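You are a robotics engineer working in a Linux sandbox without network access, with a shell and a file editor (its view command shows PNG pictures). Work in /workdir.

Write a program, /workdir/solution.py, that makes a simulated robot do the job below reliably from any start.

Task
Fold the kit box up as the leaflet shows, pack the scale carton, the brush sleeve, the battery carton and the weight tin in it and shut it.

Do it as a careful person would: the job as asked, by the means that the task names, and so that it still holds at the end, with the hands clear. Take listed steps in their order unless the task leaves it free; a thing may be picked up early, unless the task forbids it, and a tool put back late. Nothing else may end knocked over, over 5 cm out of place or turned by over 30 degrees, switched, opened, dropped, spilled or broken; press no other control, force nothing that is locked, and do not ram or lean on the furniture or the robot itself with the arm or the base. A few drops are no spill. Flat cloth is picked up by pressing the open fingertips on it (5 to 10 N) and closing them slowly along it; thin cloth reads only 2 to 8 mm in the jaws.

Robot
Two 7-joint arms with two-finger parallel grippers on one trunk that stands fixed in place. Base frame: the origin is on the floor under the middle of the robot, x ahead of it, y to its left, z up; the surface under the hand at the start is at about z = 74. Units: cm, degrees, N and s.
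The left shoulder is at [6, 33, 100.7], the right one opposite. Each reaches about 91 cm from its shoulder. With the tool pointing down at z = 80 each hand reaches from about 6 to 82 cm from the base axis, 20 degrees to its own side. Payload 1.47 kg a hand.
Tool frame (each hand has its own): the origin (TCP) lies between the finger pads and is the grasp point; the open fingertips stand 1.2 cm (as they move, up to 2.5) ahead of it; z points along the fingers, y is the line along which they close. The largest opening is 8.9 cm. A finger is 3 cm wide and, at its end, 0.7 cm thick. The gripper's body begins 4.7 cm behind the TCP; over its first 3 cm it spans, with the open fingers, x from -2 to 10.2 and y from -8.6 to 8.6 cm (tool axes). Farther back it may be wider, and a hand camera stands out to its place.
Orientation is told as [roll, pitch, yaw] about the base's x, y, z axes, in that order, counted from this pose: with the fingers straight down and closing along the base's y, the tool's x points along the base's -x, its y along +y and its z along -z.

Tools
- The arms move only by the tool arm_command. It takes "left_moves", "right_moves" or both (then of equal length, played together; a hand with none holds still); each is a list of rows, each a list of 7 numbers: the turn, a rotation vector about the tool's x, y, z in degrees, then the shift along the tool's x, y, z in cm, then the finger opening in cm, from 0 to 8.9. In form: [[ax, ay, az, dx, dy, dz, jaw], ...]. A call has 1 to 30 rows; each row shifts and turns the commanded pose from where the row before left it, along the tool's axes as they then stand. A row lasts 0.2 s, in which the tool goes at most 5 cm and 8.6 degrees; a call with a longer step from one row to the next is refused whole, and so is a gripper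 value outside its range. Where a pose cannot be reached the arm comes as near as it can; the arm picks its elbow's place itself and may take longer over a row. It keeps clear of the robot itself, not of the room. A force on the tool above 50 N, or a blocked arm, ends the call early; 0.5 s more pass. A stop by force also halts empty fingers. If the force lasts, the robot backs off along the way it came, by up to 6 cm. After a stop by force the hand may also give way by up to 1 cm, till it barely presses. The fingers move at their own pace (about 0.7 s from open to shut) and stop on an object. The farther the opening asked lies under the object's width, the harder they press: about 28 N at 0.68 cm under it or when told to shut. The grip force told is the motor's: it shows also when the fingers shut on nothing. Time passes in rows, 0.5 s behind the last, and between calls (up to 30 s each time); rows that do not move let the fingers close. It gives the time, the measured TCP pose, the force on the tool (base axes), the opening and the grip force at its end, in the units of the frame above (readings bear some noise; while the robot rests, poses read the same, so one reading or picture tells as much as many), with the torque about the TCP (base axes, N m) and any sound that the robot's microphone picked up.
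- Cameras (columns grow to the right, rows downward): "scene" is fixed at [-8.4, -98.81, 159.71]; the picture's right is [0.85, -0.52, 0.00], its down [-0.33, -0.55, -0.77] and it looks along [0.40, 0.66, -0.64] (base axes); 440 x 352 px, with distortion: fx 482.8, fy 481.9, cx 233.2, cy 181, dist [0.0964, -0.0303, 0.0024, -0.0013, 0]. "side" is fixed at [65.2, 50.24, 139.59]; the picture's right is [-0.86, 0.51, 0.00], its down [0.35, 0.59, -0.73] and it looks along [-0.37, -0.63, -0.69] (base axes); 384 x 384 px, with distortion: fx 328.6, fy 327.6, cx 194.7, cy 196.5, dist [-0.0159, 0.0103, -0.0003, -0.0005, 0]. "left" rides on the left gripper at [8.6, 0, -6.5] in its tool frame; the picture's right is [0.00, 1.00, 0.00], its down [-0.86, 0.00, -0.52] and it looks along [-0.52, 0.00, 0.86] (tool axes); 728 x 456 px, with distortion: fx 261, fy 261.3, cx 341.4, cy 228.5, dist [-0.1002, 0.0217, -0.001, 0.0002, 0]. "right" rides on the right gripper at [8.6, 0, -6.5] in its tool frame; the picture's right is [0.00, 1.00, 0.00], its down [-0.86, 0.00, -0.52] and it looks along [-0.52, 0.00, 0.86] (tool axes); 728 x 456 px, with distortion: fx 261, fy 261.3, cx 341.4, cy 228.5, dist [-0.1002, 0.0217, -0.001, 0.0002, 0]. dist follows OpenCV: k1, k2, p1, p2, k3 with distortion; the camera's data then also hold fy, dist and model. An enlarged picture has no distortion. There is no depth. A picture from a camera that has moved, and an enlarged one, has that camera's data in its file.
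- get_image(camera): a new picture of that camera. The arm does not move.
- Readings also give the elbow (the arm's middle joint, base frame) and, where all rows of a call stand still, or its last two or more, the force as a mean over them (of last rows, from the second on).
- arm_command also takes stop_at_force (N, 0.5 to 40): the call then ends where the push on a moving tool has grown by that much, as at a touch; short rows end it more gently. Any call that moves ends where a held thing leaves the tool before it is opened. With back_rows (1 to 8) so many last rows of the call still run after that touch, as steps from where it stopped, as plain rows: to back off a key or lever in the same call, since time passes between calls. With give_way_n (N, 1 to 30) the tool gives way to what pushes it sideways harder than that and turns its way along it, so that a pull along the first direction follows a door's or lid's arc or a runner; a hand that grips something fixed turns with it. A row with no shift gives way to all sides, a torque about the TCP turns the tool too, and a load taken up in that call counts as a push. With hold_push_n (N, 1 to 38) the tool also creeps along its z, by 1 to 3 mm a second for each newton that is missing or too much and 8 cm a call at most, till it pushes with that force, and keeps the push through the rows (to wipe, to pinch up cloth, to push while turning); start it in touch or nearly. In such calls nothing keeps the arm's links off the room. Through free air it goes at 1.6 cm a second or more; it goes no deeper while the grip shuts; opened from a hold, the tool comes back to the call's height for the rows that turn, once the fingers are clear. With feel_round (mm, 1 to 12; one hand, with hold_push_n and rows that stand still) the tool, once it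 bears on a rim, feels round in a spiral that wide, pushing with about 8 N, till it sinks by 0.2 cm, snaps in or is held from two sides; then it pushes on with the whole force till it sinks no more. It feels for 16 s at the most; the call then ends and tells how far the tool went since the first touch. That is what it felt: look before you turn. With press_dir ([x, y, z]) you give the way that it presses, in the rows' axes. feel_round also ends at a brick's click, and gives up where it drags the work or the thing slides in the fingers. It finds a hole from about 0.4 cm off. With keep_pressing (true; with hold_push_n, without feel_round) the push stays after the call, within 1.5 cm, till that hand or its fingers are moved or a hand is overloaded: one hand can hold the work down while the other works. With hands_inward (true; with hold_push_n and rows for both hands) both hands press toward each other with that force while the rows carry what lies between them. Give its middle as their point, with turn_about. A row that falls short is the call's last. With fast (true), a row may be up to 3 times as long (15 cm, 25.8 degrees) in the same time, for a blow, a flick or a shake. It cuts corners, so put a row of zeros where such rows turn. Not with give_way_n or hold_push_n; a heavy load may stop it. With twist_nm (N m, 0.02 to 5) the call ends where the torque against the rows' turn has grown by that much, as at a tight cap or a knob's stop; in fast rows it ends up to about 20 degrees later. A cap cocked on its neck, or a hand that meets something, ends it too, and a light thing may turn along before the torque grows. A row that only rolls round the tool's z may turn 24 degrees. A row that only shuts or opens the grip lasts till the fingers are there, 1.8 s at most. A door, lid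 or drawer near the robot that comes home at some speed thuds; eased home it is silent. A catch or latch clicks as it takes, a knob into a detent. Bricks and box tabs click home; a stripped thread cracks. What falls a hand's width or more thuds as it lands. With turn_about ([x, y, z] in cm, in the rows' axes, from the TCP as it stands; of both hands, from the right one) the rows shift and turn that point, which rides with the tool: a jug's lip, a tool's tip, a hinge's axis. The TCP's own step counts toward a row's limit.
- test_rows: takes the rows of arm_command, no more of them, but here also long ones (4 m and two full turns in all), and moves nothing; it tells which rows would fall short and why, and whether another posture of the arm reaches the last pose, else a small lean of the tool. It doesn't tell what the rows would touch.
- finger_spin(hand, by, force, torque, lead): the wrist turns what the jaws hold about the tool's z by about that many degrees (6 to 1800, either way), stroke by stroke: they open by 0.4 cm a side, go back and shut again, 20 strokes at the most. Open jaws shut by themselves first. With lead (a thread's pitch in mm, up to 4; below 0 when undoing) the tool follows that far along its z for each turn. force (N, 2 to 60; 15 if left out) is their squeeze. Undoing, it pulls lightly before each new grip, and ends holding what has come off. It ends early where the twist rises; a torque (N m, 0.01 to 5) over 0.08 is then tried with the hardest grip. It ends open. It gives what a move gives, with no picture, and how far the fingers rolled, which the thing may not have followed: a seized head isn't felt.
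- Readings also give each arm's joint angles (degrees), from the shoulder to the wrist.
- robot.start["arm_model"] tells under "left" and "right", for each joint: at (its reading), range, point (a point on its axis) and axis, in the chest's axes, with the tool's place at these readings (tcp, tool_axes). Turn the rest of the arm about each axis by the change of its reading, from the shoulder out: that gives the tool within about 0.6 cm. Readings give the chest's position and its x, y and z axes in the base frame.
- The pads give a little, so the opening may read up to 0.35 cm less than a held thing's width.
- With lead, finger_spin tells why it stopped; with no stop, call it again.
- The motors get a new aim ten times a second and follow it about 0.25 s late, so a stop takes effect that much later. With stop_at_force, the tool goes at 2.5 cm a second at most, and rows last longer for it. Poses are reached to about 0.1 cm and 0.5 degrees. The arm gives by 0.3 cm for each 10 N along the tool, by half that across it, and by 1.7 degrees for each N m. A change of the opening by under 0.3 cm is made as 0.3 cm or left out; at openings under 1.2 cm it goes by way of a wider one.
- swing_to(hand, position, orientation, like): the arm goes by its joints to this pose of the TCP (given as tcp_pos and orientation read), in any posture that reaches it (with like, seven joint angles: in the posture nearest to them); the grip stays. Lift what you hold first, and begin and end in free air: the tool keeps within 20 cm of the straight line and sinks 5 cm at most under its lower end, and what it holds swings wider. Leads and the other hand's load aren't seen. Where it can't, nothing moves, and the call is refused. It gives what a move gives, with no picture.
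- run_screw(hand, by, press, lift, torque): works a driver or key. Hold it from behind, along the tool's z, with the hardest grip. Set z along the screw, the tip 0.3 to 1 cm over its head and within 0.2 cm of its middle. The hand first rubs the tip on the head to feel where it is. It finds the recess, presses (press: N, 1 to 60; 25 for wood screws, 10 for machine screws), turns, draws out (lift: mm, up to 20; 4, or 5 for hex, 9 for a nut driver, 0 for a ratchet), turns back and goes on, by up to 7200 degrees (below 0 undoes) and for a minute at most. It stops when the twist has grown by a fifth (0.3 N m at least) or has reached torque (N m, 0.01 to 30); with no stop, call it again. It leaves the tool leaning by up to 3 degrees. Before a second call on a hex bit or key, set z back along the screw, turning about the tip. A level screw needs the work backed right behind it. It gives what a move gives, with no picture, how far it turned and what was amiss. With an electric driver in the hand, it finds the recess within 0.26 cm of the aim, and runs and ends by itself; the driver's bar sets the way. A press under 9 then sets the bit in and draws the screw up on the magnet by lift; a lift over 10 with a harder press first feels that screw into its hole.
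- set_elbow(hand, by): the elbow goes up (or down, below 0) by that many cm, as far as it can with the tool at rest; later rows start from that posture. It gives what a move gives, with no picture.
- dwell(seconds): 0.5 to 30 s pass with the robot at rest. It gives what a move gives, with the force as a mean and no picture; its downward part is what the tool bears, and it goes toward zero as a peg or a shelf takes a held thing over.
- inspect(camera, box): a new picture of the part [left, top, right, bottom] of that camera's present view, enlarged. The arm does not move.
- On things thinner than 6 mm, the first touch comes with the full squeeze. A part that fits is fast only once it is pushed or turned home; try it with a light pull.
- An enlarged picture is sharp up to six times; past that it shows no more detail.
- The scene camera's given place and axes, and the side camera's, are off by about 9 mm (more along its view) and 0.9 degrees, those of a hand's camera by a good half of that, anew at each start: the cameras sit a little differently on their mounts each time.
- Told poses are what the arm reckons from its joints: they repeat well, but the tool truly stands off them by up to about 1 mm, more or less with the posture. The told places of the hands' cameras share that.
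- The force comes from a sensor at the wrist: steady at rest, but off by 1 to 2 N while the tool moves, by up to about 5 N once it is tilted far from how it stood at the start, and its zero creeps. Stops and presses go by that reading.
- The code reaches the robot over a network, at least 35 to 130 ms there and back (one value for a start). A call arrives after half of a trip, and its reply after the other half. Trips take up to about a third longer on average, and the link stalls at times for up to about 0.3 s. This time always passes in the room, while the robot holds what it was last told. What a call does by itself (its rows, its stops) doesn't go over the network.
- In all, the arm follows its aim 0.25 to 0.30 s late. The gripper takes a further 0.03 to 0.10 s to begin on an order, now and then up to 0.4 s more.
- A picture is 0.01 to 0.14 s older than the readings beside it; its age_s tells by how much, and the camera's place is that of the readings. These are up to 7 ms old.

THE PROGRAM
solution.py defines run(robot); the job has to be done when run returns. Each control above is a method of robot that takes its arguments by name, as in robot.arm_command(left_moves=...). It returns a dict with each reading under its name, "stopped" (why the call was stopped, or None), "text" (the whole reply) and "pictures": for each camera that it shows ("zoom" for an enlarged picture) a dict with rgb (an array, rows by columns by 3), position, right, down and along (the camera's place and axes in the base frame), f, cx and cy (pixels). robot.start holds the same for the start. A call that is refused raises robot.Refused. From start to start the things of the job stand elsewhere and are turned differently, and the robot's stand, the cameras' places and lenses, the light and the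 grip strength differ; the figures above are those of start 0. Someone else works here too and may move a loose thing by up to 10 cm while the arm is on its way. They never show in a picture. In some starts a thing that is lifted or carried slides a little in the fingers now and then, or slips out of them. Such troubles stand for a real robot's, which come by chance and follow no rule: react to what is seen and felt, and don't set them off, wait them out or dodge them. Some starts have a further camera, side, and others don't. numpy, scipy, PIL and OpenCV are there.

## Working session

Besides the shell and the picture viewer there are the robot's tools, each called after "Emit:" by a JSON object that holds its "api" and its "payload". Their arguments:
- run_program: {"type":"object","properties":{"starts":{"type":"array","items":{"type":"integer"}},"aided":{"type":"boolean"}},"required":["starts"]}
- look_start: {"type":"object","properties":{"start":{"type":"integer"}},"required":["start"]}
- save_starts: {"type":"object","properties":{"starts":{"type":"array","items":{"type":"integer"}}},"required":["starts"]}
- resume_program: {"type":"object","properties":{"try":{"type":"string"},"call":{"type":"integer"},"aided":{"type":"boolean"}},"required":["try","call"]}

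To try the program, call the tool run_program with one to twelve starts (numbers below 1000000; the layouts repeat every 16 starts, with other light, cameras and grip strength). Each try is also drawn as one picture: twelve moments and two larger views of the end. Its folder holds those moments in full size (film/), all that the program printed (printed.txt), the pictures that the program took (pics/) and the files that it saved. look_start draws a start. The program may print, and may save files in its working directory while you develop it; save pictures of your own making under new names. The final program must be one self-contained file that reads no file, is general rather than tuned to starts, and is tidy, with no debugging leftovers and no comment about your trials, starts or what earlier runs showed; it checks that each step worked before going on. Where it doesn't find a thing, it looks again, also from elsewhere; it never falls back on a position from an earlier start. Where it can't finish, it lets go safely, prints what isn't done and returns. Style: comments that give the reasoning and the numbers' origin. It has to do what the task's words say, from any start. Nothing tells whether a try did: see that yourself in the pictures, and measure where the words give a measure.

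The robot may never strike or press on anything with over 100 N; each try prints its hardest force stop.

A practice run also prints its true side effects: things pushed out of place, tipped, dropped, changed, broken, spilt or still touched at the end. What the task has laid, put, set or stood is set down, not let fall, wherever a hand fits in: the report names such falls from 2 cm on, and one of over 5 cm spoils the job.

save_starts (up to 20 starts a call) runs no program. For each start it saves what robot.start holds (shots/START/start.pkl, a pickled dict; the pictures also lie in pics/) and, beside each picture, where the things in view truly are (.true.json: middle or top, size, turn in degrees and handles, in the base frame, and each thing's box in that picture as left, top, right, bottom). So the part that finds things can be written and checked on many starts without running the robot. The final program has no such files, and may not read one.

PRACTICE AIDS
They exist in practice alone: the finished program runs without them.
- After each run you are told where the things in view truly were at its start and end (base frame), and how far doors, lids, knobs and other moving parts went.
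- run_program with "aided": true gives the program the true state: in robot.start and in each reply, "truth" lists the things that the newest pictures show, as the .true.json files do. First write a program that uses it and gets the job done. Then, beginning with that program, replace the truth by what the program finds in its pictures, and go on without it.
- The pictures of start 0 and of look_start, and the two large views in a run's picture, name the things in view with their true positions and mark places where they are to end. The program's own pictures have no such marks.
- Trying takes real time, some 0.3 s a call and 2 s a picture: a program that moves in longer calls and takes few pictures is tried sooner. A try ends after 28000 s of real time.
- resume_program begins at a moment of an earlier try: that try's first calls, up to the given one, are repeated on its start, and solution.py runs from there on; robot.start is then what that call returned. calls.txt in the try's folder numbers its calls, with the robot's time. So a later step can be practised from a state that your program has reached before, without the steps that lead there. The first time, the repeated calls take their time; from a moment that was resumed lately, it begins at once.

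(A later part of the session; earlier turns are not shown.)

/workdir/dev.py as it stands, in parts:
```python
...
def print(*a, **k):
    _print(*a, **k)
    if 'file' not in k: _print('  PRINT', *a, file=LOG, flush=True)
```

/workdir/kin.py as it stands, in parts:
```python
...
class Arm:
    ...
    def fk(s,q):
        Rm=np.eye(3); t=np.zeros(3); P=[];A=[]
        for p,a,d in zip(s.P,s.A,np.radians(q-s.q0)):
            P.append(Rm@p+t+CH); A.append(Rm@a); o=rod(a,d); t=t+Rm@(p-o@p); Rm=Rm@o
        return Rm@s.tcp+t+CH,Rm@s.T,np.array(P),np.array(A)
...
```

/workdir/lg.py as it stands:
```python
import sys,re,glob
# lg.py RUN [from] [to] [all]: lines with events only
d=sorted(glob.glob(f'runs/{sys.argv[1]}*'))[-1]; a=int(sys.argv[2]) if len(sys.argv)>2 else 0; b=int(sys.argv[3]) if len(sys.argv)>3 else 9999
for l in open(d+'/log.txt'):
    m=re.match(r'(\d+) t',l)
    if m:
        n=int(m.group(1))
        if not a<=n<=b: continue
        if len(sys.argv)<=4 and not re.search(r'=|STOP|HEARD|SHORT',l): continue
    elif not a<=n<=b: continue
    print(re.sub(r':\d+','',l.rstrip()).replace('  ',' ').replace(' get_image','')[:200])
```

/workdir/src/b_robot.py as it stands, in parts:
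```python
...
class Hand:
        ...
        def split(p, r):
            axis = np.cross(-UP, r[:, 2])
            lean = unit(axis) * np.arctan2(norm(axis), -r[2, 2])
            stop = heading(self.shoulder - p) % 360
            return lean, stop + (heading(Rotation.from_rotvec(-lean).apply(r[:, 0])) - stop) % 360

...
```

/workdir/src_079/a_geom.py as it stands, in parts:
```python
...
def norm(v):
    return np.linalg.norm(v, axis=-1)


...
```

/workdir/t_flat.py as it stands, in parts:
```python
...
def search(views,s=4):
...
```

Emit:
{"api": "run_program", "payload": {"starts": [231,216,217,220,221,227]}}

```text
start 231: the program ran to its end; ended at 1244 s after 639 calls; force stops 0; side effects: none; picture: runs/083_start231/film.png
truly, at the start (base frame, cm): kit box middle [46.5, -15.6, 74.1], turned -179.0 degrees; scale carton middle [54.6, 13.2, 75.9], turned -90.0 degrees; kit box inside top [46.5, -15.7, 74.3], turned -179.0 degrees; brush sleeve middle [46.6, 13.2, 75.7], turned -90.0 degrees; battery carton middle [40.6, 14.1, 75.7], turned -90.0 degrees; weight tin middle [34.1, 12.1, 75.8], turned -90.0 degrees; goods board middle [44.6, 13.2, 74.4], turned -90.0 degrees; kit box inner wall middle [46.3, 0.7, 74.1], turned to -0.0 degrees (shut 90.0, open 0.0); kit box right front ear middle [34.1, -5.5, 74.1], turned to -0.0 degrees (shut 90.0, open 0.0); kit box right side middle [34.2, -15.7, 74.1], turned to 0.0 degrees (shut 90.0, open 0.0); kit box front wall middle [46.4, -5.2, 74.1], turned to -0.0 degrees (shut 90.0, open 0.0); kit box wall top middle [46.3, -2.2, 74.1], turned to -0.0 degrees (shut 90.0, open 0.0); kit box right back ear middle [34.4, -26.0, 74.1], turned to 0.0 degrees (shut 90.0, open 0.0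); kit box back wall middle [46.7, -25.9, 74.1], turned to -0.0 degrees (shut 90.0, open 0.0); kit box left front ear middle [58.7, -5.1, 74.1], turned to -0.0 degrees (shut 90.0, open 0.0); kit box left side middle [58.9, -15.4, 74.1], turned to 0.0 degrees (shut 90.0, open 0.0)
truly, at the end (base frame, cm): kit box middle [45.4, -7.3, 74.1], turned 179.0 degrees; scale carton middle [41.5, -7.9, 75.3], turned -90.0 degrees; kit box inside top [45.3, -7.5, 74.3], turned 179.0 degrees; brush sleeve middle [47.3, -7.5, 75.1], turned -91.0 degrees; battery carton middle [51.1, -10.7, 75.1], turned 178.0 degrees; weight tin middle [51.3, -5.6, 75.2], turned 180.0 degrees; kit box right back ear middle [38.5, -14.6, 76.8], turned to 89.5 degrees (shut 90.0, open 0.0); kit box back wall middle [45.3, -15.1, 76.8], turned to 87.6 degrees (shut 90.0, open 0.0); kit box lid middle [45.3, -8.0, 79.4], turned to 92.6 degrees (shut 90.0, open 0.0); kit box left back ear middle [52.0, -14.7, 76.8], turned to 89.5 degrees (shut 90.0, open 0.0); goods board middle [44.6, 13.2, 74.4], turned -90.0 degrees; kit box right lid wing middle [36.2, -7.6, 77.4], turned to 90.5 degrees (shut 90.0, open 0.0); kit box right side middle [35.7, -7.2, 76.8], turned to 89.5 degrees (shut 90.0, open 0.0); kit box left lid wing middle [54.6, -7.8, 77.4], turned to 89.2 degrees (shut 90.0, open 0.0); kit box wall top middle [45.4, 0.1, 79.4], turned to 91.2 degrees (shut 90.0, open 0.0); kit box left side middle [55.0, -7.4, 76.8], turned to 89.5 degrees (shut 90.0, open 0.0)
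truly, parts that move: kit box inner wall turns from 90 (shut) to 0 (open) degrees: -0 at the start, -2.1 to 123.2 on the way, 88 at the end; kit box right front ear turns from 90 (shut) to 0 (open) degrees: -0 at the start, -23.7 to 139.4 on the way, 89.6 at the end; kit box right side turns from 90 (shut) to 0 (open) degrees: 0 at the start, 0 to 144.7 on the way, 89.5 at the end; kit box front wall turns from 90 (shut) to 0 (open) degrees: -0 at the start, -0 to 90.5 on the way, 89.5 at the end; kit box wall top turns from 90 (shut) to 0 (open) degrees: -0 at the start, -0 to 92.9 on the way, 91.2 at the end; kit box right back ear turns from 90 (shut) to 0 (open) degrees: 0 at the start, -23.6 to 146.3 on the way, 89.5 at the end; kit box back wall turns from 90 (shut) to 0 (open) degrees: -0 at the start, -0.3 to 90 on the way, 87.6 at the end; kit box left front ear turns from 90 (shut) to 0 (open) degrees: -0 at the start, -11 to 139.3 on the way, 89.6 at the end
The box is folded, packed and shut.

start 216: the program ran to its end; ended at 356 s after 193 calls; force stops 0; side effects: none; picture: runs/083_start216/film.png
truly, at the start (base frame, cm): kit box middle [43.6, -17.0, 74.2], turned -175.0 degrees; scale carton middle [50.5, 17.6, 75.9], turned -88.0 degrees; kit box inside top [43.6, -17.2, 74.3], turned -175.0 degrees; brush sleeve middle [42.5, 17.3, 75.7], turned -88.0 degrees; battery carton middle [36.5, 18.0, 75.7], turned -88.0 degrees; weight tin middle [30.0, 15.8, 75.8], turned -88.0 degrees; goods board middle [40.5, 17.2, 74.4], turned -88.0 degrees; kit box front wall middle [42.7, -6.7, 74.1], turned to -0.0 degrees (shut 90.0, open 0.0); kit box wall top middle [42.4, -3.7, 74.1], turned to 0.0 degrees (shut 90.0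, open 0.0); kit box back wall middle [44.5, -27.3, 74.2], turned to 0.0 degrees (shut 90.0, open 0.0); kit box left side middle [55.9, -15.9, 74.2], turned to -0.0 degrees (shut 90.0, open 0.0); kit box right side middle [31.3, -18.1, 74.2], turned to -0.0 degrees (shut 90.0, open 0.0); kit box inner wall middle [42.2, -0.8, 74.1], turned to 0.0 degrees (shut 90.0, open 0.0); kit box left front ear middle [54.9, -5.7, 74.2], turned to -0.0 degrees (shut 90.0, open 0.0); kit box right front ear middle [30.4, -7.9, 74.2], turned to -0.0 degrees (shut 90.0, open 0.0); leaflet middle [69.9, -14.3, 87.3], turned -94.0 degrees
truly, at the end (base frame, cm): kit box middle [39.3, -12.0, 74.2], turned -179.0 degrees; scale carton middle [50.5, 17.6, 75.9], turned -88.0 degrees; kit box inside top [39.3, -12.2, 74.3], turned -179.0 degrees; brush sleeve middle [42.5, 17.3, 75.7], turned -88.0 degrees; battery carton middle [36.5, 18.0, 75.7], turned -88.0 degrees; weight tin middle [30.0, 15.8, 75.8], turned -88.0 degrees; kit box right back ear middle [29.2, -22.5, 76.8], turned to -10.7 degrees (shut 90.0, open 0.0); kit box left back ear middle [46.7, -19.4, 77.2], turned to 85.1 degrees (shut 90.0, open 0.0); kit box lid middle [39.9, -32.1, 74.2], turned to -0.0 degrees (shut 90.0, open 0.0); kit box back wall middle [39.6, -22.3, 74.2], turned to 0.0 degrees (shut 90.0, open 0.0); goods board middle [40.5, 17.2, 74.4], turned -88.0 degrees; kit box right lid wing middle [28.6, -32.7, 74.2], turned to 0.1 degrees (shut 90.0, open 0.0); kit box right side middle [29.5, -12.3, 76.8], turned to 86.1 degrees (shut 90.0, open 0.0); kit box lid flap middle [40.1, -41.5, 74.2], turned to 0.0 degrees (shut 90.0, open 0.0); kit box left lid wing middle [51.1, -32.2, 74.2], turned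 to 0.1 degrees (shut 90.0, open 0.0); kit box left side middle [49.4, -11.7, 76.8], turned to 81.3 degrees (shut 90.0, open 0.0)
truly, parts that move: kit box front wall turns from 90 (shut) to 0 (open) degrees: -0 at the start, -0 to 0.1 on the way, -0 at the end; kit box wall top turns from 90 (shut) to 0 (open) degrees: 0 at the start, 0 to 0.1 on the way, 0.1 at the end; kit box back wall turns from 90 (shut) to 0 (open) degrees: 0 at the start, 0 to 0 on the way, 0 at the end; kit box left side turns from 90 (shut) to 0 (open) degrees: -0 at the start, -0 to 141.8 on the way, 81.3 at the end; kit box right side turns from 90 (shut) to 0 (open) degrees: -0 at the start, -0 to 145.1 on the way, 86.1 at the end; kit box inner wall turns from 90 (shut) to 0 (open) degrees: 0 at the start, 0 to 0 on the way, -0 at the end; kit box left front ear turns from 90 (shut) to 0 (open) degrees: -0 at the start, -14.8 to 0.1 on the way, -0.4 at the end; kit box right front ear turns from 90 (shut) to 0 (open) degrees: -0 at the start, -24.8 to -0 on the way, -10.7 at the end
Trying again: right hand out of reach, approached as far as the arm can
Trying again: right hand out of reach, approached as far as the arm can
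Stopped because right hand out of reach, approached as far as the arm can. Not done: fold the tray; fold the lid; pack the scale carton; pack the brush sleeve; pack the battery carton; pack the weight tin; shut the lid

start 217: the program ran to its end; ended at 1280 s after 643 calls; force stops 0; side effects: none; picture: runs/083_start217/film.png
truly, at the start (base frame, cm): kit box middle [49.1, -16.9, 74.1], turned 148.0 degrees; scale carton middle [59.3, 17.5, 75.9], turned -81.0 degrees; kit box inside top [49.0, -17.0, 74.3], turned 148.0 degrees; brush sleeve middle [51.4, 16.2, 75.7], turned -81.0 degrees; battery carton middle [45.3, 16.2, 75.7], turned -81.0 degrees; weight tin middle [39.2, 13.2, 75.8], turned -81.0 degrees; kit box back wall middle [43.7, -25.6, 74.1], turned to -0.0 degrees (shut 90.0, open 0.0); goods board middle [49.4, 15.9, 74.4], turned -81.0 degrees; kit box right back ear middle [33.3, -19.1, 74.1], turned to 0.0 degrees (shut 90.0, open 0.0); kit box right side middle [38.7, -10.4, 74.1], turned to 0.0 degrees (shut 90.0, open 0.0); kit box lid middle [38.6, -34.0, 74.1], turned to -0.0 degrees (shut 90.0, open 0.0); kit box right lid wing middle [28.8, -28.4, 74.1], turned to 0.0 degrees (shut 90.0, open 0.0); kit box left back ear middle [54.2, -32.0, 74.1], turned to 0.0 degrees (shut 90.0, open 0.0); kit box front wall middle [54.6, -8.1, 74.1], turned to -0.0 degrees (shut 90.0, open 0.0); kit box left side middle [59.6, -23.3, 74.1], turned to -0.0 degrees (shut 90.0, open 0.0); kit box right front ear middle [44.1, -1.7, 74.1], turned to -0.0 degrees (shut 90.0, open 0.0)
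truly, at the end (base frame, cm): kit box middle [49.0, -5.7, 74.1], turned 178.0 degrees; scale carton middle [45.1, -5.9, 75.3], turned -92.0 degrees; kit box inside top [49.0, -5.9, 74.3], turned 178.0 degrees; brush sleeve middle [50.8, -6.0, 75.1], turned -92.0 degrees; battery carton middle [54.7, -9.1, 75.1], turned 178.0 degrees; weight tin middle [54.9, -4.0, 75.2], turned -172.0 degrees; kit box right back ear middle [42.0, -12.8, 76.8], turned to 89.5 degrees (shut 90.0, open 0.0); kit box back wall middle [48.8, -13.5, 76.8], turned to 87.6 degrees (shut 90.0, open 0.0); goods board middle [49.4, 15.9, 74.4], turned -81.0 degrees; kit box lid middle [49.0, -6.4, 79.5], turned to 91.7 degrees (shut 90.0, open 0.0); kit box right lid wing middle [39.8, -5.8, 77.5], turned to 90.6 degrees (shut 90.0, open 0.0); kit box right side middle [39.3, -5.4, 76.8], turned to 89.4 degrees (shut 90.0, open 0.0); kit box left back ear middle [55.5, -13.2, 76.8], turned to 89.5 degrees (shut 90.0, open 0.0); kit box wall top middle [49.2, 1.7, 79.4], turned to 90.7 degrees (shut 90.0, open 0.0); kit box right front ear middle [42.5, 1.9, 76.8], turned to 89.6 degrees (shut 90.0, open 0.0); kit box front wall middle [49.2, 2.0, 76.8], turned to 89.5 degrees (shut 90.0, open 0.0)
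truly, parts that move: kit box back wall turns from 90 (shut) to 0 (open) degrees: -0 at the start, -0.4 to 89.9 on the way, 87.6 at the end; kit box right back ear turns from 90 (shut) to 0 (open) degrees: 0 at the start, -23.8 to 146.3 on the way, 89.5 at the end; kit box right side turns from 90 (shut) to 0 (open) degrees: 0 at the start, 0 to 144.8 on the way, 89.4 at the end; kit box lid turns from 90 (shut) to 0 (open) degrees: -0 at the start, -0.4 to 91.7 on the way, 91.7 at the end; kit box right lid wing turns from 90 (shut) to 0 (open) degrees: 0 at the start, 0 to 151.7 on the way, 90.6 at the end; kit box left back ear turns from 90 (shut) to 0 (open) degrees: 0 at the start, -14.4 to 145.2 on the way, 89.5 at the end; kit box front wall turns from 90 (shut) to 0 (open) degrees: -0 at the start, -0 to 90.5 on the way, 89.5 at the end; kit box left side turns from 90 (shut) to 0 (open) degrees: -0 at the start, -0 to 141.6 on the way, 89.4 at the end
The box is folded, packed and shut.

start 220: the program ran to its end; ended at 1229 s after 619 calls; force stops 0; side effects: none; picture: runs/083_start220/film.png
truly, at the start (base frame, cm): kit box middle [46.6, -11.1, 74.1], turned -169.0 degrees; scale carton middle [57.7, 24.4, 75.9], turned -90.0 degrees; kit box inside top [46.6, -11.3, 74.3], turned -169.0 degrees; brush sleeve middle [49.7, 24.3, 75.7], turned -90.0 degrees; battery carton middle [43.7, 25.3, 75.7], turned -90.0 degrees; weight tin middle [37.2, 23.2, 75.8], turned -90.0 degrees; kit box front wall middle [44.6, -1.0, 74.1], turned to -0.0 degrees (shut 90.0, open 0.0); kit box wall top middle [44.1, 1.9, 74.1], turned to -0.0 degrees (shut 90.0, open 0.0); kit box inner wall middle [43.5, 4.8, 74.1], turned to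 -0.0 degrees (shut 90.0, open 0.0); kit box left front ear middle [56.7, 1.3, 74.1], turned to -0.0 degrees (shut 90.0, open 0.0); kit box left side middle [58.7, -8.8, 74.1], turned to 0.0 degrees (shut 90.0, open 0.0); kit box right front ear middle [32.6, -3.4, 74.1], turned to -0.0 degrees (shut 90.0, open 0.0); kit box right side middle [34.5, -13.5, 74.1], turned to 0.0 degrees (shut 90.0, open 0.0); kit box back wall middle [48.5, -21.3, 74.1], turned to -0.0 degrees (shut 90.0, open 0.0); goods board middle [47.7, 24.3, 74.4], turned -90.0 degrees; leaflet middle [74.2, -8.7, 87.3], turned -85.0 degrees
truly, at the end (base frame, cm): kit box middle [44.0, 4.2, 74.1], turned -178.0 degrees; scale carton middle [40.2, 3.4, 75.3], turned -88.0 degrees; kit box inside top [44.0, 4.0, 74.3], turned -178.0 degrees; brush sleeve middle [45.9, 3.9, 75.1], turned -88.0 degrees; battery carton middle [50.0, 1.0, 75.1], turned -178.0 degrees; weight tin middle [49.7, 6.1, 75.2], turned -178.0 degrees; kit box wall top middle [43.7, 11.5, 79.4], turned to 90.9 degrees (shut 90.0, open 0.0); goods board middle [47.7, 24.3, 74.4], turned -90.0 degrees; kit box right front ear middle [37.0, 11.3, 76.8], turned to 89.6 degrees (shut 90.0, open 0.0); kit box front wall middle [43.7, 11.9, 76.8], turned to 89.5 degrees (shut 90.0, open 0.0); kit box lid flap middle [43.8, 10.7, 77.4], turned to 87.9 degrees (shut 90.0, open 0.0); kit box inner wall middle [43.8, 11.1, 76.8], turned to 88.3 degrees (shut 90.0, open 0.0); kit box left front ear middle [50.5, 11.7, 76.8], turned to 89.6 degrees (shut 90.0, open 0.0); kit box lid middle [44.0, 3.5, 79.5], turned to 91.8 degrees (shut 90.0, open 0.0); kit box right lid wing middle [34.8, 3.5, 77.5], turned to 90.9 degrees (shut 90.0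, open 0.0); kit box right side middle [34.3, 3.9, 76.8], turned to 89.5 degrees (shut 90.0, open 0.0)
truly, parts that move: kit box front wall turns from 90 (shut) to 0 (open) degrees: -0 at the start, -0 to 90.5 on the way, 89.5 at the end; kit box wall top turns from 90 (shut) to 0 (open) degrees: -0 at the start, -0 to 92.6 on the way, 90.9 at the end; kit box inner wall turns from 90 (shut) to 0 (open) degrees: -0 at the start, -2.5 to 122.3 on the way, 88.3 at the end; kit box left front ear turns from 90 (shut) to 0 (open) degrees: -0 at the start, -11.5 to 138 on the way, 89.6 at the end; kit box left side turns from 90 (shut) to 0 (open) degrees: 0 at the start, 0 to 140.2 on the way, 89.4 at the end; kit box right front ear turns from 90 (shut) to 0 (open) degrees: -0 at the start, -23.5 to 140.4 on the way, 89.6 at the end; kit box right side turns from 90 (shut) to 0 (open) degrees: 0 at the start, 0 to 144.6 on the way, 89.5 at the end; kit box back wall turns from 90 (shut) to 0 (open) degrees: -0 at the start, -0.2 to 90 on the way, 87.6 at the end
The box is folded, packed and shut.

start 221: the program ran to its end; ended at 1224 s after 641 calls; force stops 0; side effects: none; picture: runs/083_start221/film.png
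truly, at the start (base frame, cm): kit box middle [46.0, -13.6, 74.1], turned 177.0 degrees; scale carton middle [60.2, 19.8, 75.9], turned -85.0 degrees; kit box inside top [46.0, -13.8, 74.3], turned 177.0 degrees; brush sleeve middle [52.3, 19.0, 75.7], turned -85.0 degrees; battery carton middle [46.2, 19.4, 75.7], turned -85.0 degrees; weight tin middle [39.9, 16.8, 75.8], turned -85.0 degrees; kit box left back ear middle [57.7, -24.5, 74.1], turned to 0.0 degrees (shut 90.0, open 0.0); kit box back wall middle [45.4, -23.9, 74.1], turned to -0.0 degrees (shut 90.0, open 0.0); kit box left side middle [58.3, -14.3, 74.1], turned to 0.0 degrees (shut 90.0, open 0.0); kit box left lid wing middle [56.1, -34.6, 74.1], turned to 0.0 degrees (shut 90.0, open 0.0); kit box lid middle [44.9, -33.7, 74.1], turned to 0.0 degrees (shut 90.0, open 0.0); leaflet middle [76.6, -14.7, 87.3], turned -91.0 degrees; kit box left front ear middle [58.9, -4.0, 74.1], turned to -0.0 degrees (shut 90.0, open 0.0); kit box front wall middle [46.6, -3.3, 74.1], turned to -0.0 degrees (shut 90.0, open 0.0); kit box right back ear middle [33.1, -23.1, 74.1], turned to 0.0 degrees (shut 90.0, open 0.0); kit box right side middle [33.7, -12.9, 74.1], turned to 0.0 degrees (shut 90.0, open 0.0)
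truly, at the end (base frame, cm): kit box middle [46.5, -2.2, 74.1], turned 179.0 degrees; scale carton middle [42.7, -2.5, 75.3], turned -91.0 degrees; kit box inside top [46.5, -2.4, 74.3], turned 179.0 degrees; brush sleeve middle [48.5, -2.4, 75.1], turned -90.0 degrees; battery carton middle [52.2, -5.6, 75.1], turned 179.0 degrees; weight tin middle [52.4, -0.5, 75.2], turned 163.0 degrees; kit box right back ear middle [39.6, -9.4, 76.8], turned to 89.5 degrees (shut 90.0, open 0.0); goods board middle [50.3, 18.8, 74.4], turned -85.0 degrees; kit box back wall middle [46.3, -10.0, 76.8], turned to 87.6 degrees (shut 90.0, open 0.0); kit box wall top middle [46.6, 5.1, 79.4], turned to 90.9 degrees (shut 90.0, open 0.0); kit box right front ear middle [39.9, 5.2, 76.8], turned to 89.6 degrees (shut 90.0, open 0.0); kit box left back ear middle [53.1, -9.7, 76.8], turned to 89.5 degrees (shut 90.0, open 0.0); kit box front wall middle [46.6, 5.5, 76.8], turned to 89.5 degrees (shut 90.0, open 0.0); kit box lid middle [46.5, -2.9, 79.4], turned to 92.6 degrees (shut 90.0, open 0.0); kit box inner wall middle [46.6, 4.7, 76.8], turned to 88.3 degrees (shut 90.0, open 0.0); kit box lid flap middle [46.6, 4.3, 77.2], turned to 87.2 degrees (shut 90.0, open 0.0)
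truly, parts that move: kit box left back ear turns from 90 (shut) to 0 (open) degrees: 0 at the start, -10.9 to 145.5 on the way, 89.5 at the end; kit box back wall turns from 90 (shut) to 0 (open) degrees: -0 at the start, -0.1 to 89.7 on the way, 87.6 at the end; kit box left side turns from 90 (shut) to 0 (open) degrees: 0 at the start, 0 to 139.9 on the way, 89.4 at the end; kit box left lid wing turns from 90 (shut) to 0 (open) degrees: 0 at the start, 0 to 150.5 on the way, 89.8 at the end; kit box lid turns from 90 (shut) to 0 (open) degrees: 0 at the start, -0.4 to 92.6 on the way, 92.6 at the end; kit box left front ear turns from 90 (shut) to 0 (open) degrees: -0 at the start, -11 to 138.9 on the way, 89.6 at the end; kit box front wall turns from 90 (shut) to 0 (open) degrees: -0 at the start, -0 to 90.5 on the way, 89.5 at the end; kit box right back ear turns from 90 (shut) to 0 (open) degrees: 0 at the start, -27.2 to 145.6 on the way, 89.5 at the end
Trying again: the weight tin is not in the hand
The box is folded, packed and shut.

start 227: the program ran to its end; ended at 1232 s after 637 calls; force stops 0; side effects: none; picture: runs/083_start227/film.png
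truly, at the start (base frame, cm): kit box middle [45.6, -14.4, 74.1], turned 151.0 degrees; scale carton middle [43.8, 17.3, 75.9], turned 85.0 degrees; kit box inside top [45.5, -14.5, 74.3], turned 151.0 degrees; brush sleeve middle [51.8, 16.6, 75.7], turned 85.0 degrees; battery carton middle [57.7, 15.0, 75.7], turned 85.0 degrees; weight tin middle [64.3, 16.4, 75.8], turned 85.0 degrees; kit box front wall middle [50.7, -5.4, 74.1], turned to -0.0 degrees (shut 90.0, open 0.0); kit box right side middle [34.9, -8.4, 74.1], turned to -0.0 degrees (shut 90.0, open 0.0); kit box back wall middle [40.6, -23.4, 74.1], turned to -0.0 degrees (shut 90.0, open 0.0); kit box wall top middle [52.1, -2.8, 74.1], turned to -0.0 degrees (shut 90.0, open 0.0); kit box left side middle [56.4, -20.4, 74.1], turned to -0.0 degrees (shut 90.0, open 0.0); kit box right front ear middle [39.9, 0.6, 74.1], turned to -0.0 degrees (shut 90.0, open 0.0); kit box right back ear middle [29.9, -17.3, 74.1], turned to 0.0 degrees (shut 90.0, open 0.0); kit box inner wall middle [53.6, -0.2, 74.1], turned to -0.0 degrees (shut 90.0, open 0.0); kit box left front ear middle [61.4, -11.5, 74.1], turned to -0.0 degrees (shut 90.0, open 0.0); kit box left back ear middle [51.3, -29.4, 74.1], turned to 0.0 degrees (shut 90.0, open 0.0)
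truly, at the end (base frame, cm): kit box middle [50.6, -4.8, 74.1], turned 177.0 degrees; scale carton middle [46.8, -4.8, 75.3], turned 87.0 degrees; kit box inside top [50.5, -5.0, 74.3], turned 177.0 degrees; brush sleeve middle [52.5, -5.0, 75.1], turned 87.0 degrees; battery carton middle [56.2, -8.4, 75.1], turned -3.0 degrees; weight tin middle [56.6, -3.3, 75.2], turned -9.0 degrees; kit box right back ear middle [43.4, -11.7, 76.8], turned to 89.5 degrees (shut 90.0, open 0.0); kit box back wall middle [50.1, -12.5, 76.8], turned to 87.6 degrees (shut 90.0, open 0.0); goods board middle [53.8, 16.4, 74.4], turned 85.0 degrees; kit box right lid wing middle [41.4, -4.6, 77.4], turned to 91.2 degrees (shut 90.0, open 0.0); kit box lid middle [50.5, -5.5, 79.4], turned to 92.4 degrees (shut 90.0, open 0.0); kit box right side middle [40.9, -4.2, 76.8], turned to 89.5 degrees (shut 90.0, open 0.0); kit box left back ear middle [56.8, -12.5, 76.8], turned to 89.5 degrees (shut 90.0, open 0.0); kit box right front ear middle [44.3, 2.9, 76.8], turned to 89.6 degrees (shut 90.0, open 0.0); kit box wall top middle [51.0, 2.6, 79.4], turned to 91.3 degrees (shut 90.0, open 0.0); kit box front wall middle [51.0, 2.9, 76.8], turned to 89.5 degrees (shut 90.0, open 0.0)
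truly, parts that move: kit box front wall turns from 90 (shut) to 0 (open) degrees: -0 at the start, -0 to 90.5 on the way, 89.5 at the end; kit box right side turns from 90 (shut) to 0 (open) degrees: -0 at the start, -0 to 145.3 on the way, 89.5 at the end; kit box back wall turns from 90 (shut) to 0 (open) degrees: -0 at the start, -0.5 to 90 on the way, 87.6 at the end; kit box wall top turns from 90 (shut) to 0 (open) degrees: -0 at the start, -0 to 92.7 on the way, 91.3 at the end; kit box left side turns from 90 (shut) to 0 (open) degrees: -0 at the start, -0 to 142.2 on the way, 89.4 at the end; kit box right front ear turns from 90 (shut) to 0 (open) degrees: -0 at the start, -25.4 to 141.7 on the way, 89.6 at the end; kit box right back ear turns from 90 (shut) to 0 (open) degrees: 0 at the start, -25.4 to 145.3 on the way, 89.5 at the end; kit box inner wall turns from 90 (shut) to 0 (open) degrees: -0 at the start, -1.6 to 121.4 on the way, 88 at the end
The box is folded, packed and shut.
```

```bash
cd /workdir; python3 lg.py 083_start216 150 200 all | cut -c1-230; for r in runs/083*; do echo $r; grep STOP $r/log.txt | grep -v touch | cut -c1-200; done
```

```text
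150 t284 look R(2.9 -8.0 17.9) F(-1 -0 -0) w0.0 J[1 -13 16 139 4 54 102]
151 t285 look R(3.0 -8.0 18.0) F(-0 -0 0) w0.0 J[1 -13 16 138 4 54 102]
152 t285 view
 see 152 0.23 at 39.6,-13.6,1.4
 angle far side 85 (5.5) true None
153 t288 look R(6.1 -8.0 18.0) F(-0 -0 -0) w0.0 J[-0 -7 16 132 3 55 103]
154 t288 look R(6.0 -8.0 18.1) F(-0 -0 0) w0.0 J[-0 -8 16 133 2 54 103]
155 t288 view
 see 155 0.25 at 39.6,-13.6,1.4
156 t292 sweep_ear R(13.8 -11.6 12.3) F(-0 0 0) w0.0 J[-3 17 13 112 -3 61 100]
157 t294 sweep_ear R(13.8 -11.7 12.1) F(-0 -0 0) w0.0 J[-3 18 13 111 -3 61 100]
158 t298 sweep_ear R(13.7 -11.7 3.1) F(-0 -0 0) w0.0 J[-1 27 11 115 -5 49 101]
159 t304 sweep_ear R(6.0 -5.2 3.1) F(-1 -0 0) w0.0 J[4 10 15 147 1 14 105]
160 t313 sweep_ear dwell L(-0.1 4.6 3.0) F(-0 2 35) w0.0 J[2 36 47 125 100 10 -152]
161 t315 sweep_ear R(6.7 -11.6 3.2) F(-0 0 0) w0.0 J[-12 14 20 137 8 34 89]
162 t316 sweep_ear R(6.7 -11.6 11.2) F(-0 0 -0) w0.0 J[-13 2 20 134 11 48 88]
163 t317 look R(5.9 -8.0 18.0) F(-0 -0 0) w0.0 J[-9 -8 24 133 4 54 102]
164 t318 look R(6.0 -8.0 17.9) F(-0 -0 0) w0.0 J[-9 -7 24 132 4 55 102]
165 t318 view
 see 165 0.26 at 39.6,-13.6,1.3
 angle far side 82 (5.5) true None
 angle far back ear 86 (3.1) true None
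166 t322 look R(-5.9 -7.9 18.0) F(-0 0 0) w0.0 J[-2 -33 23 153 14 59 98]
167 t322 look R(-6.0 -8.0 18.1) F(-0 -0 0) w0.0 J[-2 -34 22 153 15 59 98]
168 t322 view
 see 168 0.26 at 39.6,-13.6,1.3
169 t325 sweep_ear R(-13.8 -11.7 12.2) F(-0 0 0) w0.0 J[9 -67 22 181 21 56 98]
170 t326 sweep_ear R(-13.7 -11.6 12.1) F(-0 -0 0) w0.0 J[9 -65 22 181 21 55 98]
171 t327 sweep_ear R(-13.8 -11.6 11.9) F(-0 -0 0) w0.0 J[9 -65 23 181 21 55 98] SHORT row 1 (row 1: the arm would meet the robot's body; short by 2.7 cm and 0.0 degrees)
 PRINT Trying again: right hand out of reach, approached as far as the arm can
172 t328 attempt R(-14.3 -11.6 14.8) F(-0 -0 0) w0.0 J[8 -71 21 178 19 63 98]
173 t329 attempt R(-14.3 -11.6 22.0) F(-0 -0 0) w0.0 J[4 -72 16 166 14 75 96]
174 t331 look R(-6.1 -8.0 18.0) F(-0 -0 0) w0.0 J[-3 -34 24 153 16 60 98]
175 t333 look R(-5.9 -7.9 18.0) F(-0 -0 0) w0.0 J[-4 -34 24 153 15 59 98]
176 t333 view
 see 176 0.27 at 39.6,-13.7,1.3
177 t336 sweep_ear R(-13.7 -11.6 12.1) F(-0 -0 0) w0.0 J[8 -66 23 181 22 55 97]
178 t336 sweep_ear R(-13.8 -11.7 12.2) F(-0 -0 0) w0.0 J[8 -67 23 181 22 56 97]
179 t337 sweep_ear R(-13.8 -11.6 11.9) F(-0 -0 0) w0.0 J[8 -66 23 181 22 55 97] SHORT row 1 (row 1: the arm would meet the robot's body; short by 2.7 cm and 0.0 degrees)
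 PRINT Trying again: right hand out of reach, approached as far as the arm can
180 t338 attempt R(-14.3 -11.7 14.9) F(-0 -0 0) w0.0 J[7 -72 21 178 20 64 97]
181 t339 attempt R(-14.3 -11.7 22.0) F(-0 -0 0) w0.0 J[3 -72 16 166 15 75 96]
182 t341 look R(-6.0 -7.9 17.9) F(-1 -0 0) w0.0 J[-4 -34 25 153 16 60 97]
183 t343 look R(-6.0 -8.0 18.0) F(-0 -0 0) w0.0 J[-4 -34 25 153 16 60 97]
184 t343 view
 see 184 0.27 at 39.6,-13.6,1.3
185 t346 sweep_ear R(-13.7 -11.7 12.1) F(-0 -0 0) w0.0 J[8 -66 24 181 23 55 97]
186 t346 sweep_ear R(-13.8 -11.6 12.2) F(-0 -0 0) w0.0 J[8 -66 24 180 23 56 97]
187 t347 sweep_ear R(-13.8 -11.6 11.8) F(-0 -0 0) w0.0 J[8 -65 24 181 23 55 97] SHORT row 1 (row 1: the arm would meet the robot's body; short by 2.6 cm and 0.0 degrees)
 PRINT Stopped because right hand out of reach, approached as far as the arm can. Not done: fold the tray; fold the lid; pack the scale carton; pack the brush sleeve; pack the battery carton; pack the
188 t348 stand_clear L(-0.5 7.3 3.3) F(-0 -0 -0) w0.0 J[-1 32 48 130 96 12 -147]
189 t350 stand_clear L(-0.5 7.3 22.0) F(0 0 -1) w0.0 J[-8 -7 48 134 70 40 -101]
190 t352 stand_clear L(-0.7 41.7 28.0) F(0 -0 -0) w0.0 J[-27 -24 5 139 43 88 -123]
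191 t353 stand_clear R(-14.2 -11.7 14.8) F(-0 -0 0) w0.0 J[6 -71 22 178 20 63 96]
192 t354 stand_clear R(-14.2 -11.6 22.0) F(-0 0 0) w0.0 J[2 -72 17 166 15 75 95]
193 t356 stand_clear R(-1.9 -14.4 28.0) F(-1 -0 0) w0.0 J[-8 -40 14 144 10 66 89]
runs/083_start216
runs/083_start217
runs/083_start220
runs/083_start221
567 t1088 set_down:1471  L(-0.9 11.8 10.2) F(0 0 0) w3.92 J[4 10 28 129 -7 43 88] STOP row 6 (left hand): the held thing left the tool
runs/083_start227
runs/083_start231
236 t484 stroke:1008  L(0.1 17.1 2.7) F(1 2 1) w4.0 J[0 32 39 120 -28 35 59] STOP row 6 (left hand): the held thing left the tool
```

```bash
cd /workdir && cat > jext.py <<'E'
import re,glob,sys,numpy as np
from kin import Arm
A={'L':Arm('left'),'R':Arm('right')}; out={}
for d in [d for p in sys.argv[1:] for d in sorted(glob.glob('runs/'+p))]:
    box=None
    for l in open(d+'/log.txt'):
        m=re.search(r'see \d+ \S+ at ([-\d.]+),([-\d.]+)',l)
        if m: box=m.group(1),m.group(2)
        m=re.match(r'(\d+) t\d+ (\w+):',l)
        if not m: continue
        for h,p,q in re.findall(r'([LR])\(([^)]*)\) F\([^)]*\) w\S+ J\[([^\]]*)\]',l):
            q=np.array(q.split(),float); P=A[h].fk(q)[2]; w=np.linalg.norm(P[5]-P[0])
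            for what,bad in (('j4hi',q[3]-168),('j4lo',45-q[3]),('j1',abs(q[0])-135),('j3',abs(q[2])-135),('j5',abs(q[4])-135),('j7',abs(q[6])-155),('j6lo',-20-q[5]),('j2',abs(q[1])-95)):
                if bad>0:
                    k=(m.group(2),h,what); o=out.setdefault(k,{}); 
                    if bad>o.get(d,(0,))[0]: o[d]=(bad,int(m.group(1)),p,q.astype(int).tolist(),box,round(w,1))
for k,o in sorted(out.items()):
    print(k,len(o))
    for d,v in sorted(o.items(),key=lambda x:-x[1][0])[:3]: print('     ',d[5:],*v[1:])
E
python3 jext.py '078*' '079*' '082*' '083*'; for r in runs/07[489]* runs/08[23]*; do echo -n "$r "; grep -B8 -m1 "stroke" $r/log.txt | grep "see" | tail -1 | awk '{printf "%s ", $5}'; grep survey $r/log.txt | grep -o "leaflet \[[^]]*\]" | sed 's/np.float64//g' | cut -c1-40; done
```

```text
('attempt', 'R', 'j1') 1
      078_start214 265 -2.8 -4.2 26.0 [172, -108, -36, 126, -70, 143, -175] ('33.3', '-5.2') 40.6
('attempt', 'R', 'j2') 1
      078_start214 265 -2.8 -4.2 26.0 [172, -108, -36, 126, -70, 143, -175] ('33.3', '-5.2') 40.6
('attempt', 'R', 'j4hi') 1
      083_start216 172 -14.3 -11.6 14.8 [8, -71, 21, 178, 19, 63, 98] ('39.6', '-13.6') 14.9
('attempt', 'R', 'j7') 1
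      078_start214 262 -3.1 -4.5 23.0 [163, -107, -44, 132, -70, 135, -175] ('33.3', '-5.2') 37.9
('look', 'L', 'j1') 5
      078_start213 573 2.4 -1.0 17.7 [175, -64, -92, 88, -63, 89, 133] ('42.8', '-9.6') 54.8
      082_start228 286 -5.4 9.4 31.9 [148, 23, -122, 112, 20, 81, 20] ('45.4', '-11.7') 46.4
      082_start218 301 -2.2 9.4 32.1 [147, 19, -116, 109, 17, 80, 24] ('42.0', '-15.2') 47.5
('look', 'L', 'j4lo') 1
      078_start222 51 0.1 1.0 22.0 [47, 52, 21, 43, -16, 87, 60] ('44.2', '-24.6') 63.9
('look', 'L', 'j7') 2
      078_start219 262 -6.0 8.1 18.0 [6, 21, 52, 107, -19, 61, 159] ('44.0', '-17.0') 48.3
      078_start209 191 -6.0 8.0 18.0 [14, 21, 45, 104, -17, 61, 156] ('44.2', '-18.4') 49.4
('look', 'R', 'j1') 1
      078_start214 267 -2.8 -4.3 25.9 [175, -110, -34, 126, -71, 146, -175] ('33.3', '-5.2') 40.6
('look', 'R', 'j2') 1
      078_start214 261 -3.0 -4.5 20.0 [165, -116, -44, 135, -76, 140, -175] ('33.3', '-5.2') 36.5
('look', 'R', 'j7') 1
      078_start214 261 -3.0 -4.5 20.0 [165, -116, -44, 135, -76, 140, -175] ('33.3', '-5.2') 36.5
('pick', 'L', 'j1') 1
      078_start222 465 -4.8 23.1 13.9 [137, 14, -104, 136, 18, 49, 96] ('44.4', '-13.5') 36.0
('pick', 'L', 'j4hi') 2
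      079_start214 593 -10.7 20.0 6.6 [0, -31, 35, 172, 28, 38, 98] ('39.0', '2.0') 18.0
      079_start230 605 -10.4 19.9 6.6 [1, -31, 34, 172, 28, 38, 98] ('38.6', '1.8') 18.0
('press_tabs_home', 'R', 'j4hi') 3
      082_start218 284 -6.0 -4.0 16.0 [0, -49, 46, 173, 32, 23, 107] ('42.0', '-15.2') 17.5
      082_start224 271 -6.0 -3.9 16.0 [3, -48, 45, 173, 30, 21, 106] ('41.2', '-13.7') 17.5
      078_start222 264 -6.0 -4.0 16.0 [-15, -43, 32, 169, 31, 32, 82] ('44.4', '-24.5') 19.6
('press_tabs_home', 'R', 'j7') 2
      079_start230 312 -5.9 7.2 8.8 [-30, -4, 83, 148, -35, 24, 176] ('39.2', '-8.1') 30.3
      079_start214 303 -6.0 7.1 8.2 [-39, -14, 95, 149, -13, 18, 160] ('39.5', '-7.7') 29.8
('push_over', 'R', 'j4hi') 15
      078_start213 330 -15.5 -22.4 2.7 [-13, -26, 26, 180, 26, 26, 78] ('43.3', '-10.1') 13.9
      079_start213 330 -15.5 -22.4 2.7 [-12, -26, 26, 180, 26, 26, 79] ('42.9', '-10.0') 13.9
      082_start218 352 -15.5 -22.5 2.7 [2, -26, 24, 180, 25, 26, 92] ('41.7', '-4.8') 13.9
('set_down', 'L', 'j1') 1
      078_start213 565 5.8 1.9 10.2 [175, -55, -112, 92, -54, 71, 72] ('43.0', '-9.7') 53.5
('set_down', 'L', 'j7') 2
      082_start224 491 -3.8 -0.3 3.3 [18, 26, 32, 123, -22, 37, 158] ('41.4', '-3.7') 41.9
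      083_start231 508 -3.8 -0.7 3.7 [22, 33, 29, 110, -23, 43, 156] ('45.4', '-7.2') 47.2
('slide_blank', 'L', 'j7') 1
      078_start219 65 -0.0 10.0 14.6 [51, 14, 3, 114, -1, 53, 164] None 45.6
('slide_blank', 'R', 'j4hi') 2
      078_start214 39 -0.1 -17.0 3.2 [3, -12, 20, 169, 11, 23, 116] ('35.8', '-7.4') 19.6
      079_start214 40 -0.1 -17.0 2.7 [2, -11, 20, 169, 10, 22, 116] ('35.8', '-7.5') 19.6
('stand_clear', 'L', 'j1') 1
      078_start213 574 2.6 -0.9 18.7 [176, -63, -92, 87, -62, 90, 133] ('42.8', '-9.6') 55.1
('stand_clear', 'R', 'j1') 1
      078_start214 271 -2.8 -4.2 28.8 [176, -105, -33, 122, -68, 146, -175] ('33.3', '-5.2') 42.3
('stand_clear', 'R', 'j2') 1
      078_start214 273 2.5 -8.7 28.6 [175, -111, -23, 123, -65, 156, -176] ('33.3', '-5.2') 41.9
('stand_clear', 'R', 'j4hi') 1
      083_start216 191 -14.2 -11.7 14.8 [6, -71, 22, 178, 20, 63, 96] ('39.6', '-13.6') 14.9
('stand_clear', 'R', 'j7') 1
      078_start214 273 2.5 -8.7 28.6 [175, -111, -23, 123, -65, 156, -176] ('33.3', '-5.2') 41.9
('stroke', 'R', 'j4hi') 15
      082_start218 328 -12.4 -22.4 3.0 [-1, -23, 29, 180, 28, 17, 92] ('41.8', '-4.7') 13.9
      078_start213 306 -12.5 -22.4 3.0 [-13, -21, 25, 179, 27, 17, 78] ('43.4', '-10.1') 14.4
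      079_start213 306 -12.4 -22.5 2.9 [-12, -22, 25, 179, 27, 16, 78] ('42.9', '-10.0') 14.4
('survey', 'L', 'j7') 7
      078_start213 3 40.0 18.1 105.9 [-28, -30, 40, 122, 19, 82, -174] None 42.3
      079_start213 3 40.0 18.1 105.9 [-28, -30, 40, 122, 19, 82, -174] None 42.3
      082_start224 3 40.0 30.6 106.0 [33, -30, -22, 127, -11, 81, -165] None 40.1
('survey', 'R', 'j3') 2
      078_start214 1 39.9 -33.0 105.9 [-118, 43, 137, 126, -28, 88, -152] None 40.6
      079_start214 1 39.9 -33.1 105.9 [-118, 43, 137, 126, -28, 88, -152] None 40.6
('sweep_ear', 'L', 'j7') 14
      078_start209 196 -13.7 12.0 3.5 [38, 15, 15, 144, -34, 5, 176] ('44.1', '-18.2') 32.2
      078_start210 196 -13.8 11.9 3.3 [19, 16, 27, 145, -42, 5, 176] ('47.1', '-14.7') 31.8
      078_start213 200 -13.9 11.8 3.3 [38, 17, 17, 141, -35, 6, 176] ('43.3', '-20.2') 33.7
('sweep_ear', 'R', 'j4hi') 20
      078_start209 157 -13.8 -11.6 3.2 [0, -21, 14, 181, 15, 10, 89] ('44.5', '-18.6') 13.4
      078_start219 228 -13.8 -11.6 3.2 [3, -20, 11, 181, 11, 10, 90] ('44.1', '-17.4') 13.4
      079_start214 196 -13.9 -11.6 3.2 [28, -22, 9, 181, -11, 13, 138] ('39.9', '-8.0') 13.4
('sweep_ear', 'R', 'j7') 1
      078_start214 249 -6.1 -5.2 3.3 [126, -22, -88, 160, -32, 23, -176] ('33.3', '-5.2') 24.2
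('view_from', 'L', 'j7') 1
      078_start222 28 38.7 -26.2 85.0 [54, 50, 12, 64, -10, 68, 156] None 60.8
runs/074_start205 46.1,-12.9,-1.0 leaflet [(67.5), (0.040000000000000036)]
runs/074_start206 44.3,-24.8,-2.1 leaflet [(68.5), (0.020000000000000018)]
runs/074_start207 42.9,-10.5,-0.8 leaflet [(65.5), (0.12)]
runs/074_start208 41.2,-14.1,0.9 leaflet [(61.75), (-0.03999999999999998)
runs/078_start209 44.5,-18.7,-0.4 leaflet [(64.5), (0.0)]
runs/078_start210 47.1,-15.0,0.7 leaflet [(69.0), (0.06)]
runs/078_start213 43.3,-20.6,-2.0 leaflet [(68.0), (0.10000000000000003)]
runs/078_start214 39.3,-8.0,-2.4 leaflet [(59.75), (-0.03999999999999998)
runs/078_start219 44.0,-17.4,1.9 leaflet [(67.75), (0.12)]
runs/078_start222 44.4,-24.9,-2.1 leaflet [(68.5), (0.020000000000000018)]
runs/079_start211 50.8,-14.4,-2.5 leaflet [(73.75), (0.0)]
runs/079_start212 45.0,-12.1,-1.4 leaflet [(65.75), (0.020000000000000018)
runs/079_start213 43.3,-20.6,-2.1 leaflet [(68.0), (0.10000000000000003)]
runs/079_start214 39.5,-8.0,-2.3 leaflet [(59.75), (-0.06)]
runs/079_start230 39.4,-8.3,-2.1 leaflet [(59.5), (-0.06)]
runs/082_start215 45.4,-17.2,0.1 leaflet [(67.75), (0.08000000000000002)]
runs/082_start218 42.1,-15.2,-3.0 leaflet [(63.25), (0.020000000000000018)
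runs/082_start223 42.6,-10.6,-0.8 leaflet [(65.5), (0.14)]
runs/082_start224 41.1,-14.0,0.8 leaflet [(62.5), (0.0)]
runs/082_start228 45.4,-11.9,-1.1 leaflet [(65.75), (0.0)]
runs/083_start216 39.5,-13.5,0.6 leaflet [(61.5), (0.08000000000000002)]
runs/083_start217 49.2,-15.7,-1.8 leaflet [(71.25), (0.020000000000000018)
runs/083_start220 44.3,-6.8,2.1 leaflet [(63.75), (-0.07999999999999999)
runs/083_start221 46.6,-12.9,-1.0 leaflet [(67.75), (0.020000000000000018)
runs/083_start227 50.8,-14.7,-2.6 leaflet [(73.75), (0.0)]
runs/083_start231 45.6,-17.2,0.1 leaflet [(67.5), (0.06)]
```

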